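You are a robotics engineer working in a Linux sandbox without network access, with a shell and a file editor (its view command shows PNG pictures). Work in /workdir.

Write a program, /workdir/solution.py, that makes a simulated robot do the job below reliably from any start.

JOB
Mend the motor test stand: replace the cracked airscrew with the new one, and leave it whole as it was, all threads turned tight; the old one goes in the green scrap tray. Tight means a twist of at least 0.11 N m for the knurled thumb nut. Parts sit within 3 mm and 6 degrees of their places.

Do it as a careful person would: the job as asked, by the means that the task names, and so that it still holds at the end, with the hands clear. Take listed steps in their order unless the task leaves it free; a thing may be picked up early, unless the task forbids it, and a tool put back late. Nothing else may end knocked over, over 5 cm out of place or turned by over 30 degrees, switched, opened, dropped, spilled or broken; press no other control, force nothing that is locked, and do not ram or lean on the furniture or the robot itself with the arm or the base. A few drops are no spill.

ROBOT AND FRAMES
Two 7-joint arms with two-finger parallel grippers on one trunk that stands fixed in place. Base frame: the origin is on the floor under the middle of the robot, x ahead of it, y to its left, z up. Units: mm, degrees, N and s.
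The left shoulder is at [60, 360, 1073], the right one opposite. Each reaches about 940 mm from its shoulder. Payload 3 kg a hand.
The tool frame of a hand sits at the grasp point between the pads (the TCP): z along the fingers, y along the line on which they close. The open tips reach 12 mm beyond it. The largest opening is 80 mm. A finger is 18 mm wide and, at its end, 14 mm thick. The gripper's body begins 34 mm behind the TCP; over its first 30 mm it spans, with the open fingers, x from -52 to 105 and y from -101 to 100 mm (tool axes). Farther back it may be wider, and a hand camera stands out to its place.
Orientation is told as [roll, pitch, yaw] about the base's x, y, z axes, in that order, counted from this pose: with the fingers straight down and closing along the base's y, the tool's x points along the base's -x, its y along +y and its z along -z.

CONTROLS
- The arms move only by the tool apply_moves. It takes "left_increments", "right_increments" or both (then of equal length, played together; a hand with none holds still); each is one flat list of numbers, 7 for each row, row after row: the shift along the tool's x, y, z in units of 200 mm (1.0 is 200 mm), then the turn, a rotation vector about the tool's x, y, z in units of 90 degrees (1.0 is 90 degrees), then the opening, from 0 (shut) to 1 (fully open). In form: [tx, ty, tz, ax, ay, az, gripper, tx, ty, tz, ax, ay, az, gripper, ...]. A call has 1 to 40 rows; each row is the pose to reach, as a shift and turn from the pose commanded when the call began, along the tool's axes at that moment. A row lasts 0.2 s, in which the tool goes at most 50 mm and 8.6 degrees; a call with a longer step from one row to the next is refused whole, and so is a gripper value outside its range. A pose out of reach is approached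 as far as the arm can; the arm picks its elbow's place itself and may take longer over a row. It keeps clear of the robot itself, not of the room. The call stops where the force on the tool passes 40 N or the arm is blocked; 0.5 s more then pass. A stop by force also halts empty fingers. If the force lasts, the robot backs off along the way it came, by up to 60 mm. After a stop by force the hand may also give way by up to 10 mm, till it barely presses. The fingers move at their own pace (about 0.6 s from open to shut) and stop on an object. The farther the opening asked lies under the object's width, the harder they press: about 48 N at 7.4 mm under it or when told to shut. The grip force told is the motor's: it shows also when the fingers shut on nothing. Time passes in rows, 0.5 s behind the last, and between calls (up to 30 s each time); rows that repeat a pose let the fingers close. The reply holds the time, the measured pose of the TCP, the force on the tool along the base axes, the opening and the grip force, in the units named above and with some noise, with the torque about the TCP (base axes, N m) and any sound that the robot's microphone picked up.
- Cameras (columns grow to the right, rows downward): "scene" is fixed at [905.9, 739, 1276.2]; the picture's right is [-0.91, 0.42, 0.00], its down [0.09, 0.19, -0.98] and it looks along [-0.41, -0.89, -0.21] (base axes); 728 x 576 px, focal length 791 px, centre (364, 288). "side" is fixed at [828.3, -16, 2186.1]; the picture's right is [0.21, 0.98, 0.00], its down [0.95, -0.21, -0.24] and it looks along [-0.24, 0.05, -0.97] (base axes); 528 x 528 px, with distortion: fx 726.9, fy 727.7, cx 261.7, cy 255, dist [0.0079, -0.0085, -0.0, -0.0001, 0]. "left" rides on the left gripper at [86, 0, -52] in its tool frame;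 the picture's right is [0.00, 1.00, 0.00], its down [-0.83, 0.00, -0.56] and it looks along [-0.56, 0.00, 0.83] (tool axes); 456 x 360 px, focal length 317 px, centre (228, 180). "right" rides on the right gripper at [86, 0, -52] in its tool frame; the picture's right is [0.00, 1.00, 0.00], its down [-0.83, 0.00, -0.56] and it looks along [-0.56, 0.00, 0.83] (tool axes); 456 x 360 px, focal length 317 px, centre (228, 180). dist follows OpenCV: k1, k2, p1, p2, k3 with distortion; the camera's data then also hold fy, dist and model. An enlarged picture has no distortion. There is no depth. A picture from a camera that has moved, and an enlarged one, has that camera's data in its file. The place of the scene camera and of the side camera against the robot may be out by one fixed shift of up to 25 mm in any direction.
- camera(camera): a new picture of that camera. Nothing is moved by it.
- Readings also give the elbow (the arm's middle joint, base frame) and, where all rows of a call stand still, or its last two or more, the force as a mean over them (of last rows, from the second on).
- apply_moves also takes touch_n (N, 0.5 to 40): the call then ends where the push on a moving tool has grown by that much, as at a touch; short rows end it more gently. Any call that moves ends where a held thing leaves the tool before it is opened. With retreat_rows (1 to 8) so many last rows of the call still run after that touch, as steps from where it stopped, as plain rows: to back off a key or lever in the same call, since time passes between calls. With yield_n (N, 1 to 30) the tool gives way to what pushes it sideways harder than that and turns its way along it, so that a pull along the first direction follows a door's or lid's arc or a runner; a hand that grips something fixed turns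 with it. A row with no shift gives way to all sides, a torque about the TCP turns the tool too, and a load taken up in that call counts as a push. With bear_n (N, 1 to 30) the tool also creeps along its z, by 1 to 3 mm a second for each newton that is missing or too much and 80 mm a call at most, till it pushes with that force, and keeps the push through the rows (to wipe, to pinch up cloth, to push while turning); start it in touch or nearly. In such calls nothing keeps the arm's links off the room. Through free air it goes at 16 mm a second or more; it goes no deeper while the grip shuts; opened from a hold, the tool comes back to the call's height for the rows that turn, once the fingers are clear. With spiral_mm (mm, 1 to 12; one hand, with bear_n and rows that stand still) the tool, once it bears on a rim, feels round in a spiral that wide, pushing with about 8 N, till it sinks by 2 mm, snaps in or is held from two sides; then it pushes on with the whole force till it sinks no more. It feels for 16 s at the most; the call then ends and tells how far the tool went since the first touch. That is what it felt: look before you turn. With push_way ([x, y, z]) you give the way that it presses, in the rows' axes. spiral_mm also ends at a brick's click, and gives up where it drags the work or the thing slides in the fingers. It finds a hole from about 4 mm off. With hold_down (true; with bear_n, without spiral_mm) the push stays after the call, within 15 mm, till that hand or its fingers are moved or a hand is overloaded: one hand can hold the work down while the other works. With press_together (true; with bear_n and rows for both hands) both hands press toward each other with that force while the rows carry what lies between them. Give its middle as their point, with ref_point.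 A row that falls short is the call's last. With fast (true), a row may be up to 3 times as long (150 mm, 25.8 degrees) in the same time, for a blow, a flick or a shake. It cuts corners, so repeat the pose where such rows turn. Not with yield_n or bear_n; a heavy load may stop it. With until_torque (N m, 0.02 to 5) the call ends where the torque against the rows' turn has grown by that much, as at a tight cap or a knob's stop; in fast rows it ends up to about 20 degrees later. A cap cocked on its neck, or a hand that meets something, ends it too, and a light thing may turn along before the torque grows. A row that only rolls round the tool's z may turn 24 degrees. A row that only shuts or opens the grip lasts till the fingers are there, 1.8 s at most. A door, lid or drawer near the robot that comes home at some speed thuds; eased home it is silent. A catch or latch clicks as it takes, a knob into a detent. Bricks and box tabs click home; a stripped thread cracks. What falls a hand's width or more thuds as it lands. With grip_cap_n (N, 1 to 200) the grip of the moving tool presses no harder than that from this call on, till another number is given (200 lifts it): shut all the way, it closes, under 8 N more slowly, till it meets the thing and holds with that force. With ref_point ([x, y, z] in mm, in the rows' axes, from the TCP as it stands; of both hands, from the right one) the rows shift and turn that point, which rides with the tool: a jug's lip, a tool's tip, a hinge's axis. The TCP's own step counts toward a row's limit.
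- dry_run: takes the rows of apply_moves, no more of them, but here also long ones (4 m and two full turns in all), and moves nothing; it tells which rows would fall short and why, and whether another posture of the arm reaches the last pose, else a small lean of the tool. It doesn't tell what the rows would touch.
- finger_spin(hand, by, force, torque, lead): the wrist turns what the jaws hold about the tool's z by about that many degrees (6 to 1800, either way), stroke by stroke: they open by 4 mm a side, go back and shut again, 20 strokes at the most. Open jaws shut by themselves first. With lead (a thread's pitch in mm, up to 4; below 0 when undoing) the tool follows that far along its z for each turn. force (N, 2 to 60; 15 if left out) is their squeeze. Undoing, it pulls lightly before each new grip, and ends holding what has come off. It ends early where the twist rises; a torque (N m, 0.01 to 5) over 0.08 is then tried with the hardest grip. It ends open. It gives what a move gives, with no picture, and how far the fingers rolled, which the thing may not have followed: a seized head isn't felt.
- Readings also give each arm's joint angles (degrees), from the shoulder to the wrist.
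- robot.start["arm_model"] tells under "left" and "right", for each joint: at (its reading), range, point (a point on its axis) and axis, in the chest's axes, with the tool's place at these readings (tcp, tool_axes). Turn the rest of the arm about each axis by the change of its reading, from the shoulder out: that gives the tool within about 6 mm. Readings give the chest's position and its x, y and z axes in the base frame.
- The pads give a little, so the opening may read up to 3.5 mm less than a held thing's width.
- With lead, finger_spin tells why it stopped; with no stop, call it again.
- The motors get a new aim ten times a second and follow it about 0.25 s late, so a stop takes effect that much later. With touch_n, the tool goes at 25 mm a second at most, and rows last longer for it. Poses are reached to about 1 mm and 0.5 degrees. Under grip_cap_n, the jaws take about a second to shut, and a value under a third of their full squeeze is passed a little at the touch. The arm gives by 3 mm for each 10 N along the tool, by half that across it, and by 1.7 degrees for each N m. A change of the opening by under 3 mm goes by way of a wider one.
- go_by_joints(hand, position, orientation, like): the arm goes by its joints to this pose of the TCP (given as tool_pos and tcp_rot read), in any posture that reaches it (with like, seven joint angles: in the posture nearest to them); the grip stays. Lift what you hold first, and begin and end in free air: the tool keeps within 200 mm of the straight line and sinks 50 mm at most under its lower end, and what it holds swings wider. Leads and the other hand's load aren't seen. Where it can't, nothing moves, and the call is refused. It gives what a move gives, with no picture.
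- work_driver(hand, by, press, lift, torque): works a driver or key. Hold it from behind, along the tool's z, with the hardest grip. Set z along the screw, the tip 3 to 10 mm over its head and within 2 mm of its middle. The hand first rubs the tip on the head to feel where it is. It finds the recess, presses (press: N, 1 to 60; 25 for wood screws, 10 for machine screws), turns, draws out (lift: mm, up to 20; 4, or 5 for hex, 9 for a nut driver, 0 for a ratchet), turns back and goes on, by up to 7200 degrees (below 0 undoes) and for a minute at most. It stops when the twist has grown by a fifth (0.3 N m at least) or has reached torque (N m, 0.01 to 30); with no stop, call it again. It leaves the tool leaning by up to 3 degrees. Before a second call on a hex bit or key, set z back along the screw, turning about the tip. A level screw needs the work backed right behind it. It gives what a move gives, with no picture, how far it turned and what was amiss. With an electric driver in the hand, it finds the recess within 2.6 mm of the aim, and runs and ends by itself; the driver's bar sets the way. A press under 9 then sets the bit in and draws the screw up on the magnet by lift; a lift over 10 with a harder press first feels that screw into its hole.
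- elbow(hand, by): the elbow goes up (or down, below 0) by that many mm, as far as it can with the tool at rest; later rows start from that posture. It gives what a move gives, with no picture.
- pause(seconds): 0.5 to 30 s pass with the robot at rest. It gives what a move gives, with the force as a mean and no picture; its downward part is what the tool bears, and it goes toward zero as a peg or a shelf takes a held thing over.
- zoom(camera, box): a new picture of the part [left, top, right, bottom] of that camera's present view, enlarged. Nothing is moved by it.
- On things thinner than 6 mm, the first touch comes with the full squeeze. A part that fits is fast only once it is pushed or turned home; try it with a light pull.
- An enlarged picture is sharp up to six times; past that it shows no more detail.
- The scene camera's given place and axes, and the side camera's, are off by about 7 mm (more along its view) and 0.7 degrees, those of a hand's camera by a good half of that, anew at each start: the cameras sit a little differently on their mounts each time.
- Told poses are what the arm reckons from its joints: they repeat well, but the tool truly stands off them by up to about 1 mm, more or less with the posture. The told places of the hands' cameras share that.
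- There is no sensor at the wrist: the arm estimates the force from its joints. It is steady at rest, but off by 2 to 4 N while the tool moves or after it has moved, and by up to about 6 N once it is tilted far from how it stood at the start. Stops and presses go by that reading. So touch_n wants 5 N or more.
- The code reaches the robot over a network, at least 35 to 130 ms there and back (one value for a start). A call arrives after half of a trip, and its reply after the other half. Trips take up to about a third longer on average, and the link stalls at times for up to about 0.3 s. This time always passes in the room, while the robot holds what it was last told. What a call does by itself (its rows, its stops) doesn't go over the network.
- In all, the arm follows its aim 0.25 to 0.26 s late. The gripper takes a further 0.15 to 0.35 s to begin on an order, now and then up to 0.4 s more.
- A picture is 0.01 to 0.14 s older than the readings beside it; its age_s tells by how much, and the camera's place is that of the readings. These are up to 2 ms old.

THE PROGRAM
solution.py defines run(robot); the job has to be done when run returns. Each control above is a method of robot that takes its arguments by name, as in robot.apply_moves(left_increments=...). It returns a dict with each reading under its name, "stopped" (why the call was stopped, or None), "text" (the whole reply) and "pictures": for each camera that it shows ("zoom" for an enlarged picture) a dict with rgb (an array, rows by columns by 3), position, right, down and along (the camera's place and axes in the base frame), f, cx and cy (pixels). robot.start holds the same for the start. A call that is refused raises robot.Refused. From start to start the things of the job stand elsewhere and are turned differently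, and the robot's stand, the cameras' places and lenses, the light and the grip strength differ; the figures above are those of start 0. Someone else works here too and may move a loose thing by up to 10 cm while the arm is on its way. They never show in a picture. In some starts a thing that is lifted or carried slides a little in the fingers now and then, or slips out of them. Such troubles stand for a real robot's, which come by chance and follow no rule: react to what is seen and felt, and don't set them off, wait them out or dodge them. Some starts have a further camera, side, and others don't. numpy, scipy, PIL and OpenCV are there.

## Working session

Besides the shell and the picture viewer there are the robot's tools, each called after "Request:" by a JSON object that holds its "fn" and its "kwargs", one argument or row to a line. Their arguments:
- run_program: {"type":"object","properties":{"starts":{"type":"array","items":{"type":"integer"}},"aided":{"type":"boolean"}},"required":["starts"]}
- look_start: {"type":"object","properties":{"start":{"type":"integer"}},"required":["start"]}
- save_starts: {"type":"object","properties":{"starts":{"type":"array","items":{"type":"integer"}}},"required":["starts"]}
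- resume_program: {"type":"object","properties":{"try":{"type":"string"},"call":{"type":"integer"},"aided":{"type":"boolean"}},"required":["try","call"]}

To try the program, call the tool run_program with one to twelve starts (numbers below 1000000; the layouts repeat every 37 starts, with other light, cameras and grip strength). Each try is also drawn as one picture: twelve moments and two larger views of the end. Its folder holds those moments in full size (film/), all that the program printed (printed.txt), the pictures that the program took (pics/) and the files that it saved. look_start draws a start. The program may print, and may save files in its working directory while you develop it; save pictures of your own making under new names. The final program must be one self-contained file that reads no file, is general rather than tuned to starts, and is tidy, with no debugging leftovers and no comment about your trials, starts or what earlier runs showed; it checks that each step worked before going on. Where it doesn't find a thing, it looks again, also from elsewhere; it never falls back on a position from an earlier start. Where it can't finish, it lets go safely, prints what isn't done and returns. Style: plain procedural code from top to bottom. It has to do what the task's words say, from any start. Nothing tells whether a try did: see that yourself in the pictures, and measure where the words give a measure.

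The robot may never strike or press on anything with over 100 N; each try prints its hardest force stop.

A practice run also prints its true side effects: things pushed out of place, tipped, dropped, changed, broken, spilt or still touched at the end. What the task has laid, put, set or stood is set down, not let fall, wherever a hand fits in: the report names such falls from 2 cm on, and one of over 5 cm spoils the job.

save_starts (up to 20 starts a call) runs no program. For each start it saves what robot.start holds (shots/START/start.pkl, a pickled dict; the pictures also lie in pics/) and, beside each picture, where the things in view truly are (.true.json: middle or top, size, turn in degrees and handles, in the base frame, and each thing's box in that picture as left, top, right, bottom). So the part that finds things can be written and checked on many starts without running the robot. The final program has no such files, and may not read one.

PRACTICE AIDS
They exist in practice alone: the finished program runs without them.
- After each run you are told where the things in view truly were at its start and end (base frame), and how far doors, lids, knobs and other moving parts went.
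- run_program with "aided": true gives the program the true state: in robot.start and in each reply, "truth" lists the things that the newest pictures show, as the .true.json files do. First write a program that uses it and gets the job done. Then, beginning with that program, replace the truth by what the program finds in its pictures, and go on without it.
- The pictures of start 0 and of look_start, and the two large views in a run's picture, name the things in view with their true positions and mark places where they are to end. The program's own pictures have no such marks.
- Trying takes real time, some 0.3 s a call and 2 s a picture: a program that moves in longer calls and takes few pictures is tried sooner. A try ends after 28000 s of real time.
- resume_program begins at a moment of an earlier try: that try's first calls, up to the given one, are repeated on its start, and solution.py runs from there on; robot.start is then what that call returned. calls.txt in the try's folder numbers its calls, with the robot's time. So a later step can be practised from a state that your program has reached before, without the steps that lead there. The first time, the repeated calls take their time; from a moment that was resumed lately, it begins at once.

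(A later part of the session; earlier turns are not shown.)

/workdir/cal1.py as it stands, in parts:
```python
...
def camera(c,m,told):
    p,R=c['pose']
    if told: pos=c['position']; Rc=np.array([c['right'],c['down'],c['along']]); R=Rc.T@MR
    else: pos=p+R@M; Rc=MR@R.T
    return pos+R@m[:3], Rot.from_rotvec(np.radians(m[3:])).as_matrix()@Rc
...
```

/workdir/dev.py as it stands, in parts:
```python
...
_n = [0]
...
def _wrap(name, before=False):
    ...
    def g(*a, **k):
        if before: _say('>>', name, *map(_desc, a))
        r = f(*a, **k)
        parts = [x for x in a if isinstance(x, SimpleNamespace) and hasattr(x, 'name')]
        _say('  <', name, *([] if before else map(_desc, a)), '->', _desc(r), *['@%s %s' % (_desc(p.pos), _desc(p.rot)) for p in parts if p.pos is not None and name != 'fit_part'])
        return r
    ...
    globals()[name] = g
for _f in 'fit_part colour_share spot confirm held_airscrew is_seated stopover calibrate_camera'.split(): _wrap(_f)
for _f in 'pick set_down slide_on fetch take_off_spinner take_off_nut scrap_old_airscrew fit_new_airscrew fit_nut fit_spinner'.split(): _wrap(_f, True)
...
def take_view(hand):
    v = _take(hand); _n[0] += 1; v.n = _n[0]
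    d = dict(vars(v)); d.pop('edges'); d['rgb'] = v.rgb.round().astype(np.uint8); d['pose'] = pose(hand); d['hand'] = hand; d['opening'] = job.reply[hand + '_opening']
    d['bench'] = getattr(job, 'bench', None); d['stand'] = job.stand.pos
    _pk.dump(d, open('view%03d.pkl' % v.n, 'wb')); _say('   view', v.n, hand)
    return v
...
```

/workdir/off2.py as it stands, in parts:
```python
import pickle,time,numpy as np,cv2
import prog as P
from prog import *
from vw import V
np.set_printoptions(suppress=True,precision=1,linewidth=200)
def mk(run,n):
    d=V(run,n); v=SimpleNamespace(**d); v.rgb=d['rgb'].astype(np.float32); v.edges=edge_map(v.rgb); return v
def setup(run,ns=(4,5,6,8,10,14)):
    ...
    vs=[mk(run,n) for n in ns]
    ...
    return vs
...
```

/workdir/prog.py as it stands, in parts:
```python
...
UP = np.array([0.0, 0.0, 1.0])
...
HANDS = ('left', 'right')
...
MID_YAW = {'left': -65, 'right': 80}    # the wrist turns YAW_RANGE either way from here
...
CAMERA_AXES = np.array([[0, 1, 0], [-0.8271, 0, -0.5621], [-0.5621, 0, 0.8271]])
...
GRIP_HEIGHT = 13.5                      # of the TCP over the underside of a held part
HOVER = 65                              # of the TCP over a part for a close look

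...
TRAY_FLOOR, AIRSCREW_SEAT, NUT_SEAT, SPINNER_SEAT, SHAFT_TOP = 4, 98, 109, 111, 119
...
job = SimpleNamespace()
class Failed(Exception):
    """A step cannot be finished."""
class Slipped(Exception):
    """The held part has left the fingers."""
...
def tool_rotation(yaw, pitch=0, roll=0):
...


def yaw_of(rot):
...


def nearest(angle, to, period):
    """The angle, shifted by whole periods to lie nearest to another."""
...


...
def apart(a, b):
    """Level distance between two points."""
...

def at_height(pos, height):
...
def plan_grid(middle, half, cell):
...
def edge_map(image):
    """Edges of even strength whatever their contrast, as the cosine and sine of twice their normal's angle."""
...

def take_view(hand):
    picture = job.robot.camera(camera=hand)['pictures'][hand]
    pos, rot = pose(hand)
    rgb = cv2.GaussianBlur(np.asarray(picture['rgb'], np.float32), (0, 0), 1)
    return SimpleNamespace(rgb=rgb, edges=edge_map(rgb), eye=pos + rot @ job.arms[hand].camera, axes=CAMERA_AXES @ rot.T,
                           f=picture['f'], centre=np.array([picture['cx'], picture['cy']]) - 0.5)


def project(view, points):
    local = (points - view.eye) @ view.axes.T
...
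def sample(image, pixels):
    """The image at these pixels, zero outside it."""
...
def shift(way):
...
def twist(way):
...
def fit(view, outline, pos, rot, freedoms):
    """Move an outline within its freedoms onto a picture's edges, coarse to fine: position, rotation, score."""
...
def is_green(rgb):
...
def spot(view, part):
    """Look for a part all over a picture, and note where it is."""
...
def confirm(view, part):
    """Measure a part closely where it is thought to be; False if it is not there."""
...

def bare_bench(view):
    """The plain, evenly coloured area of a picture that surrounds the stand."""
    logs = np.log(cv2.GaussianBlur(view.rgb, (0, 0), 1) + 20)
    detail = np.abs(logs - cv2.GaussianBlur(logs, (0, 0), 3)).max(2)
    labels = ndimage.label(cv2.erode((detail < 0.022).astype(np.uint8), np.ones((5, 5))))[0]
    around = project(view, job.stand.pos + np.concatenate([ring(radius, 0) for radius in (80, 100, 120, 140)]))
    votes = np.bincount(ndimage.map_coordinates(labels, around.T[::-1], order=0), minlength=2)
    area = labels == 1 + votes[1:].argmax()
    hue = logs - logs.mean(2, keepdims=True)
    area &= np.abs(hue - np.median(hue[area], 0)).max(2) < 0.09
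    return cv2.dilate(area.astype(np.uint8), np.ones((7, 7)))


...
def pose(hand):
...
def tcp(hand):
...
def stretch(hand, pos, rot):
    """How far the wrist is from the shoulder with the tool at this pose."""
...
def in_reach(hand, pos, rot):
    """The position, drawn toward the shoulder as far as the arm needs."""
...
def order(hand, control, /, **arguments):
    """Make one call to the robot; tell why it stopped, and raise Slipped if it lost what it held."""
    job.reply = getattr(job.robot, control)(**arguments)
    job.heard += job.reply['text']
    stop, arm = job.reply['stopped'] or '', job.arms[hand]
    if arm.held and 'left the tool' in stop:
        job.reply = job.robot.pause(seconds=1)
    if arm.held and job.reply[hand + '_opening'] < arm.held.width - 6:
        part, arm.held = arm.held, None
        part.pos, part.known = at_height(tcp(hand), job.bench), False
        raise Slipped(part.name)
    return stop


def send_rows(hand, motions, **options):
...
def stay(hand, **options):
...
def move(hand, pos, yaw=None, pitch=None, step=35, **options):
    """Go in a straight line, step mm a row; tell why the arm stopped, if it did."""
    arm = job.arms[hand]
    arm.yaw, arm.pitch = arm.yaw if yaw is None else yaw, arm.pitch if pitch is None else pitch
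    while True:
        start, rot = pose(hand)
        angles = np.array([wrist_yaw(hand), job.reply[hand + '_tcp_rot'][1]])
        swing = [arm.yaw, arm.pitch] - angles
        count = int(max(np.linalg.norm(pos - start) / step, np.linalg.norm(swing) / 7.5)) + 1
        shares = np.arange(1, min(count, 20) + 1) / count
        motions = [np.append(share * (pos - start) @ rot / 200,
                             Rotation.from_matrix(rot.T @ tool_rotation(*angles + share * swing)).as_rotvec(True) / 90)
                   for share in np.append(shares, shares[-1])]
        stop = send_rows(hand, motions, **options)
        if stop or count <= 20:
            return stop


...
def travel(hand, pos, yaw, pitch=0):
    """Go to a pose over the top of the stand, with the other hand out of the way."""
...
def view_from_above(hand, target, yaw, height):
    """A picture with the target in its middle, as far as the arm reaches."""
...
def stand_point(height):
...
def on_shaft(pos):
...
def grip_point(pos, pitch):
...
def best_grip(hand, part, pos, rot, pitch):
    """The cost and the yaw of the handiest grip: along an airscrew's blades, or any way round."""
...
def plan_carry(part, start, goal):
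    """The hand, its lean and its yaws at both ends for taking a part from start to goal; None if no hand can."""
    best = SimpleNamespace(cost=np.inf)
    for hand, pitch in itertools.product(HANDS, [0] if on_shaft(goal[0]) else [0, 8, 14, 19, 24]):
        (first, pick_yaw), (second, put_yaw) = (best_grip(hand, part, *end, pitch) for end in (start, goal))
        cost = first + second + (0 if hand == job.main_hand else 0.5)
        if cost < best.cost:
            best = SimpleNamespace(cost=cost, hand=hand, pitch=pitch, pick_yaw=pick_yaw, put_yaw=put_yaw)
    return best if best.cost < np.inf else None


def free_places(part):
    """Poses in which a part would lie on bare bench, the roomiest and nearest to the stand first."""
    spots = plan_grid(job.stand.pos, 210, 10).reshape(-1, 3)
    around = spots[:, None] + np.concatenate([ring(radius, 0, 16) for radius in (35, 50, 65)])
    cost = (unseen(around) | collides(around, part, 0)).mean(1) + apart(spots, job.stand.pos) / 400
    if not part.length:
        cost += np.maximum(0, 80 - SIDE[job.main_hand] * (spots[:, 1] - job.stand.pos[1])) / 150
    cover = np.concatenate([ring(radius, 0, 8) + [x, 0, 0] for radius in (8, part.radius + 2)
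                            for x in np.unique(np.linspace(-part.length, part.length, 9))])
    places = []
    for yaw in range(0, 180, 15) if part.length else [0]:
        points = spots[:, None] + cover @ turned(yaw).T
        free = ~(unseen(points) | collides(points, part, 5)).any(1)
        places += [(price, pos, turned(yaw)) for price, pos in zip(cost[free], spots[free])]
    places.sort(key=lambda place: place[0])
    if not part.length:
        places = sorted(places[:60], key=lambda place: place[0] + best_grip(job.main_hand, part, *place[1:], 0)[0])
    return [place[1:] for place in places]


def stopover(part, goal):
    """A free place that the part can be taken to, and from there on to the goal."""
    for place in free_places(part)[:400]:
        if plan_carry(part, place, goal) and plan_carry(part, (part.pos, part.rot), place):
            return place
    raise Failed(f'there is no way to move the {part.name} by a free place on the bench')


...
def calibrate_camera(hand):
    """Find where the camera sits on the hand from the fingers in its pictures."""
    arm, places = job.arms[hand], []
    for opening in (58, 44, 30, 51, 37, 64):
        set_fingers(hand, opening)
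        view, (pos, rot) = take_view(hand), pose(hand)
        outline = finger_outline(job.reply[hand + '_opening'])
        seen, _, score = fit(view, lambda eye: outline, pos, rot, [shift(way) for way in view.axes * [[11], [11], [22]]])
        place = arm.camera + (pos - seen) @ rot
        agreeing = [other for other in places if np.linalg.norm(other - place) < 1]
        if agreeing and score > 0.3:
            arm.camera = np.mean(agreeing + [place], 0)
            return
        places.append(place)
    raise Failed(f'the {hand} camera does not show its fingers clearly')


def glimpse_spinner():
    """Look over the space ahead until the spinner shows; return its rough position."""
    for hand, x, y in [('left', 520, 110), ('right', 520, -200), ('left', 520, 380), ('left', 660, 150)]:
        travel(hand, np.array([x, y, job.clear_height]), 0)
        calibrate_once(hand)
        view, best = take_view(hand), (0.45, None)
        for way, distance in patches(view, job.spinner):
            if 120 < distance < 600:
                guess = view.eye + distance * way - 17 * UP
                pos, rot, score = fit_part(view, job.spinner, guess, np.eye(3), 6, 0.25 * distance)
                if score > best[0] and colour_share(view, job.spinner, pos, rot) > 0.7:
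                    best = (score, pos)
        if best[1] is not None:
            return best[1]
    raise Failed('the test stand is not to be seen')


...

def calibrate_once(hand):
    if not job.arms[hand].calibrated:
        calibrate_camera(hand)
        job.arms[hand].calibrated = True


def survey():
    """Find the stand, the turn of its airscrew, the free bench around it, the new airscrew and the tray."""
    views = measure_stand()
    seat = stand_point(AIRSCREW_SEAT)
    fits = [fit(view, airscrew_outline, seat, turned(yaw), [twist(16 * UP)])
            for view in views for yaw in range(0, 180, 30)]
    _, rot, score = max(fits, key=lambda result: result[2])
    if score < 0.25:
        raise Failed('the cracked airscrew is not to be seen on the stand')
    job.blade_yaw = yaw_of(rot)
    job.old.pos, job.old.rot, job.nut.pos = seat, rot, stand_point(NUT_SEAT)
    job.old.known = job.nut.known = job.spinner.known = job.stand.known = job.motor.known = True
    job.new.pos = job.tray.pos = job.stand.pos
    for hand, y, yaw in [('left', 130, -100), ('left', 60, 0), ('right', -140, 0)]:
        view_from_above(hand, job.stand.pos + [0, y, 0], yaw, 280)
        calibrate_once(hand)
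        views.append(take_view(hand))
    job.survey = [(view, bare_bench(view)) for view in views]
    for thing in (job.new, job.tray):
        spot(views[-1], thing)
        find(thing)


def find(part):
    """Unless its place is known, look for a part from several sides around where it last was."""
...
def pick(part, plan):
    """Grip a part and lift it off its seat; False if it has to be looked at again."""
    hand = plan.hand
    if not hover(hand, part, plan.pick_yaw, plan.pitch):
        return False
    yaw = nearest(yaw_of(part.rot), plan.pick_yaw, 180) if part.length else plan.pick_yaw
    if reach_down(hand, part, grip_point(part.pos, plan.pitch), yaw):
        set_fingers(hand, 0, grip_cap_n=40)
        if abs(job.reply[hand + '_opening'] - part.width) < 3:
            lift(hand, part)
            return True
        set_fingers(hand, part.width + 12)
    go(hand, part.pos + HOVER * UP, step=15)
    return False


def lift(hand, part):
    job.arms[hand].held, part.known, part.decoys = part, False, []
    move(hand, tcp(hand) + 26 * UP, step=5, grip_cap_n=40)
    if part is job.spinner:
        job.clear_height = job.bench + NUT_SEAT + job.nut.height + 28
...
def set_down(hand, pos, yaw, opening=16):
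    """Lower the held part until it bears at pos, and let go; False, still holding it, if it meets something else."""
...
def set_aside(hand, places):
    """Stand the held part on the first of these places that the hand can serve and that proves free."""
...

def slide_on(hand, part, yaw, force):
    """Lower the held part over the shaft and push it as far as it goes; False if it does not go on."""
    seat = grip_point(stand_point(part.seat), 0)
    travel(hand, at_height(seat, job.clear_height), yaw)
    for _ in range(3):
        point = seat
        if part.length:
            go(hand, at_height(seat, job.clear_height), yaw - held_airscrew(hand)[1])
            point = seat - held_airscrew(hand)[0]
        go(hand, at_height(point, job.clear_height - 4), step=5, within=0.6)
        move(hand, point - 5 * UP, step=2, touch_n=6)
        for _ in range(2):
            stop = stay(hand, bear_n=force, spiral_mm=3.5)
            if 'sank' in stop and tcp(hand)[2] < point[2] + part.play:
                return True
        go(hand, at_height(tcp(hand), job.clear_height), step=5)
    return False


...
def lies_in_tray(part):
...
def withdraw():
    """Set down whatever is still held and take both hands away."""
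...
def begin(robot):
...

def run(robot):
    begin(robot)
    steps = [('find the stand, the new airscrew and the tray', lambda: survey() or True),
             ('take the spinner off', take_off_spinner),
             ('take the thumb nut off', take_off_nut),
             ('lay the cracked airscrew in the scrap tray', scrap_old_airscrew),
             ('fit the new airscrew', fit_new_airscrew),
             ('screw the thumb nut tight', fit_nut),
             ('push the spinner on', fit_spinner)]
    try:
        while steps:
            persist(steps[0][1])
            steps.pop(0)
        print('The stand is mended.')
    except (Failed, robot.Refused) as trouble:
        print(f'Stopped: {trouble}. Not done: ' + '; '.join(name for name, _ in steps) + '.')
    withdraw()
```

```bash
cd /workdir && python3 - <<'E'
s=open('prog.py').read()
def rep(a,b,n=1):
    global s
    assert s.count(a)==n,(s.count(a),a)
    s=s.replace(a,b)
rep('''def take_view(hand):
    picture = job.robot.camera(camera=hand)['pictures'][hand]
    pos, rot = pose(hand)
    rgb = cv2.GaussianBlur(np.asarray(picture['rgb'], np.float32), (0, 0), 1)
    return SimpleNamespace(rgb=rgb, edges=edge_map(rgb), eye=pos + rot @ job.arms[hand].camera, axes=CAMERA_AXES @ rot.T,
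                           f=picture['f'], centre=np.array([picture['cx'], picture['cy']]) - 0.5)
''','''def take_view(hand):
    if not job.arms[hand].calibrated:
        calibrate_camera(hand)
    picture = job.robot.camera(camera=hand)['pictures'][hand]
    pos, rot = pose(hand)
    rgb = cv2.GaussianBlur(np.asarray(picture['rgb'], np.float32), (0, 0), 1)
    return SimpleNamespace(rgb=rgb, edges=edge_map(rgb), eye=pos + rot @ job.arms[hand].camera, axes=CAMERA_AXES @ rot.T,
                           f=picture['f'], centre=np.array([picture['cx'], picture['cy']]) - 0.5)
''')
rep('''    arm, places = job.arms[hand], []
    for opening in (58''','''    arm, places = job.arms[hand], []
    arm.calibrated = True
    for opening in (58''')
rep('''        calibrate_once(hand)
        view, best''','''        view, best''')
rep('''    calibrate_once(hand)
    weights''','''    weights''')
rep('''def calibrate_once(hand):
    if not job.arms[hand].calibrated:
        calibrate_camera(hand)
        job.arms[hand].calibrated = True


''','')
rep('''        view_from_above(hand, job.stand.pos + [0, y, 0], yaw, 280)
        calibrate_once(hand)
        views.append(take_view(hand))
''','''        views.append(view_from_above(hand, job.stand.pos + [0, y, 0], yaw, 280))
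''')
rep('''        spot(views[-1], thing)
        find(thing)
''','''        spot(views[-1], thing)
        find(thing)
    return True
''')
rep("lambda: survey() or True","survey")
rep("arm.held.width - 6:","arm.held.width - 3:")
rep('''        shares = np.arange(1, min(count, 20) + 1) / count
        motions = [np.append(share * (pos - start) @ rot / 200,
                             Rotation.from_matrix(rot.T @ tool_rotation(*angles + share * swing)).as_rotvec(True) / 90)
                   for share in np.append(shares, shares[-1])]
        stop = send_rows(hand, motions, **options)
''','''        motions = []
        for share in np.arange(1, min(count, 20) + 1) / count:
            point, turn = start + share * (pos - start), tool_rotation(*angles + share * swing)
            if share < 1 and abs(swing[0]) > 20:
                point = in_reach(hand, point, turn)
            motions.append(np.append((point - start) @ rot / 200, Rotation.from_matrix(rot.T @ turn).as_rotvec(True) / 90))
        stop = send_rows(hand, motions + motions[-1:], **options)
''')
rep("for hand, pitch in itertools.product(HANDS, [0] if on_shaft(goal[0]) else [0, 8, 14, 19, 24]):","for hand, pitch in itertools.product(HANDS, LEANS):")
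rep("HOVER = 65 ","LEANS = (0, 8, -8, 14, -14, 19, 24)     # pitches of the hand that lengthen its reach or clear the stand\nHOVER = 65 ")
rep('''    """A free place that the part can be taken to, and from there on to the goal."""
    for place in free_places(part)[:400]:
        if plan_carry(part, place, goal) and plan_carry(part, (part.pos, part.rot), place):
            return place
    raise Failed(f'there is no way to move the {part.name} by a free place on the bench')
''','''    """The free place by which a part gets to the goal most easily; else one as near to the goal as it can be taken."""
    routes = []
    for place in free_places(part):
        first = plan_carry(part, (part.pos, part.rot), place)
        if first:
            second = plan_carry(part, place, goal)
            routes.append((first.cost + (second.cost if second else 100 + apart(place[0], goal[0]) / 100), place))
    if not routes:
        raise Failed(f'no hand can take the {part.name} from where it lies')
    return min(routes, key=lambda route: route[0])[1]
''')
rep('''def slide_on(hand, part, yaw, force):
    """Lower the held part over the shaft and push it as far as it goes; False if it does not go on."""
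    seat = grip_point(stand_point(part.seat), 0)
    travel(hand, at_height(seat, job.clear_height), yaw)
''','''def slide_on(hand, part, yaw, force):
    """Lower the held part over the shaft and push it as far as it goes; False if it does not go on."""
    seat = grip_point(stand_point(part.seat), job.arms[hand].pitch)
    travel(hand, at_height(seat, job.clear_height), yaw, job.arms[hand].pitch)
''')
rep("stop = stay(hand, bear_n=force, spiral_mm=3.5)","stop = stay(hand, bear_n=force, spiral_mm=3.5, push_way=(-UP @ pose(hand)[1]).tolist())")
rep('''    hand = plan.hand
    for _ in range(4):
        floor = tray.pos + TRAY_FLOOR * UP
        cost, yaw = best_grip(hand, old, floor, tray.rot, plan.pitch)
        if cost == np.inf:
            break
        rot = tool_rotation(yaw, plan.pitch)
        back = 0 if plan.pitch else 55
        travel(hand, in_reach(hand, floor + back * rot[:, 0] + 25 * rot[:, 1] + 180 * UP, rot), yaw, plan.pitch)
        if not spot(take_view(hand), tray):
            break
        if apart(tray.pos, floor) < 10:
            yaw = nearest(yaw_of(tray.rot), yaw, 180)
            if set_down(hand, tray.pos + TRAY_FLOOR * UP, yaw, opening=8):
                return confirm(take_view(hand), old) and lies_in_tray(old)
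    set_aside(hand, free_places(old))
    return False
''','''    hand = plan.hand
    travel(hand, tray.pos + (TRAY_FLOOR + HOVER) * UP, plan.put_yaw, plan.pitch)
    if confirm_tray(take_view(hand)):
        if set_down(hand, tray.pos + TRAY_FLOOR * UP, nearest(yaw_of(tray.rot), plan.put_yaw, 180), opening=8):
            view = take_view(hand)
            return confirm(view, old) and confirm_tray(view) and lies_in_tray(old)
    tray.known = False
    set_aside(hand, free_places(old))
    return False
''')
rep('''def bare_bench(view):''','''def confirm_tray(view):
    """Measure the tray closely, with an airscrew in front of it; False if it is not where it was."""
    tray = job.tray
    freedoms = [shift(8 * tray.rot[:, 0]), shift(9 * tray.rot[:, 1]), twist(4 * UP)]
    pos, rot, score = fit(view, tray_outline, tray.pos, tray.rot, freedoms)
    sides = pos + np.array([(x, y, 15) for x in range(-90, 91, 10) for y in (-34, 34)]) @ rot.T
    green = sample(np.where(is_green(view.rgb), 1, -1).astype(np.float32), project(view, sides))
    if score > tray.least_score and green.sum() > 0:
        tray.pos, tray.rot = pos, rot
        return True
    return False


def bare_bench(view):''')
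rep('''    spots = plan_grid(job.stand.pos, 210, 10).reshape(-1, 3)''','''    spots = plan_grid(job.stand.pos, 240, 15 if part.length else 10).reshape(-1, 3)''')
open('prog.py','w').write(s)
s=open('dev.py').read()
s=s.replace("'fit_part colour_share spot confirm held_airscrew","'fit fit_part colour_share spot confirm confirm_tray held_airscrew".replace("'fit fit_part","'fit_part"))
open('dev.py','w').write(s)
E
python3 o3.py
```

```text
8 [760. 155.] [  86. -209.] 1 [ l p0 -65>-60 c0.7 [ -90. -210.] 120 ] r p19 -60>181 c4.6 | l p0 0>-65 c1.6 | 5.3
10 [760. 155.] [  35. -241.] -1 [ l p0 -65>-105 c0.5 [-105.  -60.] 75 ] r p0 75>-1 c3.4 | l p0 0>-65 c1.6 | 4.1
11 [760. 105.] [  48. -216.] 3 [ l p0 -65>-105 c0.5 [-105.  -60.] 75 ] r p0 75>3 c3.5 | l p-8 0>-65 c1.8 | 3.6
15 [760.  55.] [ -20. -242.] 2 [ l p0 -65>-75 c0.3 [-90.  75.] 105 ] r p0 105>2 c3.2 | l p-14 0>-65 c2.0 | 4.3
18 [760. 105.] [ -11. -227.] -14 [ l p0 -65>-105 c0.0 [-45. 120.] 75 ] l p19 -105>-194 c3.4 | l p-8 0>-65 c1.8 | 4.3
19 [760.  55.] [  59. -226.] 7 [ l p0 -65>-75 c0.3 [-90.  75.] 105 ] r p0 105>7 c3.5 | l p-14 0>-65 c2.0 | 5.1
22 [760. 105.] [  28. -229.] -8 [ l p0 -65>-105 c0.5 [-105.  -60.] 75 ] r p0 75>-8 c3.4 | l p-8 0>-65 c1.8 | 4.7
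25 [760. 105.] [  24. -222.] 1 [ l p0 -65>-105 c0.5 [-105.  -60.] 75 ] r p0 75>1 c3.4 | l p-8 0>-65 c1.8 | 3.7
29 [760.  55.] [  49. -218.] -9 [ l p0 -65>-75 c0.3 [-90.  75.] 105 ] r p0 105>-9 c3.4 | l p-14 0>-65 c2.0 | 5.5
36 [760.  55.] [  20. -243.] 6 [ l p0 -65>-75 c0.3 [-90.  75.] 105 ] r p0 105>6 c3.5 | l p-14 0>-65 c2.0 | 5.4
```

```bash
cd /workdir && python3 - <<'E'
s=open('dev.py').read()
s=s.replace("d['stand'] = job.stand.pos","d['stand'] = job.stand.pos; d['truth'] = _last.get('truth')")
s=s.replace("""def run(robot):
    t = _tm.time()
""","""_last = {}
class _Spy:
    def __init__(self, r): self._r = r
    def __getattr__(self, n): return getattr(self._r, n)
    def camera(self, **k):
        r = self._r.camera(**k); _last['truth'] = r.get('truth'); return r
def run(robot):
    robot = _Spy(robot)
    t = _tm.time()
""")
open('dev.py','w').write(s)
E
cat > dropx.py <<'E'


# ================= drop experiment (development only)
_rng = np.random.default_rng()
_count = [None]
_send = send_rows
def send_rows(hand, motions, **options):
    arm = job.arms[hand]
    if arm.held and _count[0] is not None:
        if _count[0] < len(motions):
            k, _count[0] = _count[0], None
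            motions = list(motions)[:k + 4]
            motions += motions[-1:] * 3
            rows = [float(v) for i, m in enumerate(motions) for v in (*m, 0 if i < k else (arm.held.width + 8) / 80)]
            part, arm.held = arm.held, None
            order(hand, 'apply_moves', **{hand + '_increments': rows})
            arm.opening = 44
            part.pos, part.known = at_height(tcp(hand), job.bench), False
            job.reply = job.robot.pause(seconds=2)
            job.at = tcp(hand)
            raise Slipped(part.name)
        _count[0] -= len(motions)
    return _send(hand, motions, **options)
def _truth(part):
    return next((t for t in _last.get('truth') or [] if part.name in t['name']), None)
def _run(robot):
    begin(robot); survey(); o = job.stand.pos
    for step, part, rows in ((take_off_spinner, job.spinner, 20), (take_off_nut, job.nut, 34), (scrap_old_airscrew, job.old, 26), (fit_new_airscrew, job.new, 26)):
        for attempt in range(3):
            k = _count[0] = int(_rng.integers(3, rows))
            try:
                step(); print(part.name, 'no drop'); break
            except Slipped: pass
            except Failed as e: print('failed', e); return
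            _count[0] = None
            hand = job.main_hand; t = None; n0 = _n[0] + 1
            for yaw in (0, -110, 70):
                view_from_above(hand, part.pos, yaw, 220); t = t or _truth(part)
            if not t:
                for y in (170, -170):
                    view_from_above('left' if y > 0 else 'right', o + [0, y, 0], 0, 260); t = t or _truth(part)
            if t:
                c = np.array(t['centre'], float)
                h = min(HANDS, key=lambda h: stretch(h, c, tool_rotation(0)))
                for yaw in (MID_YAW[h], MID_YAW[h] + 90):
                    travel(h, in_reach(h, at_height(c, job.clear_height), tool_rotation(yaw)), yaw); take_view(h)
            print(part.name[:7], 'row', k, 'at', (getattr(job, 'at', o) - o).round().astype(int), '->', t and ((np.array(t['centre']) - o).round().astype(int), t['yaw'], 'tilt', t['tilt']), 'v', n0, _n[0])
            if t and apart(c, o) < 6 and c[2] > o[2] + 95 and part is not job.new:
                part.pos, part.known = stand_point(part.seat), True
                if part is job.nut: part.pos = stand_point(c[2] - o[2] - 7)
                continue
            break
    withdraw()
E
cat prog.py dev.py dropx.py > solution.py; python3 -c "import ast;ast.parse(open('solution.py').read())"
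```

```text
(no output)
```

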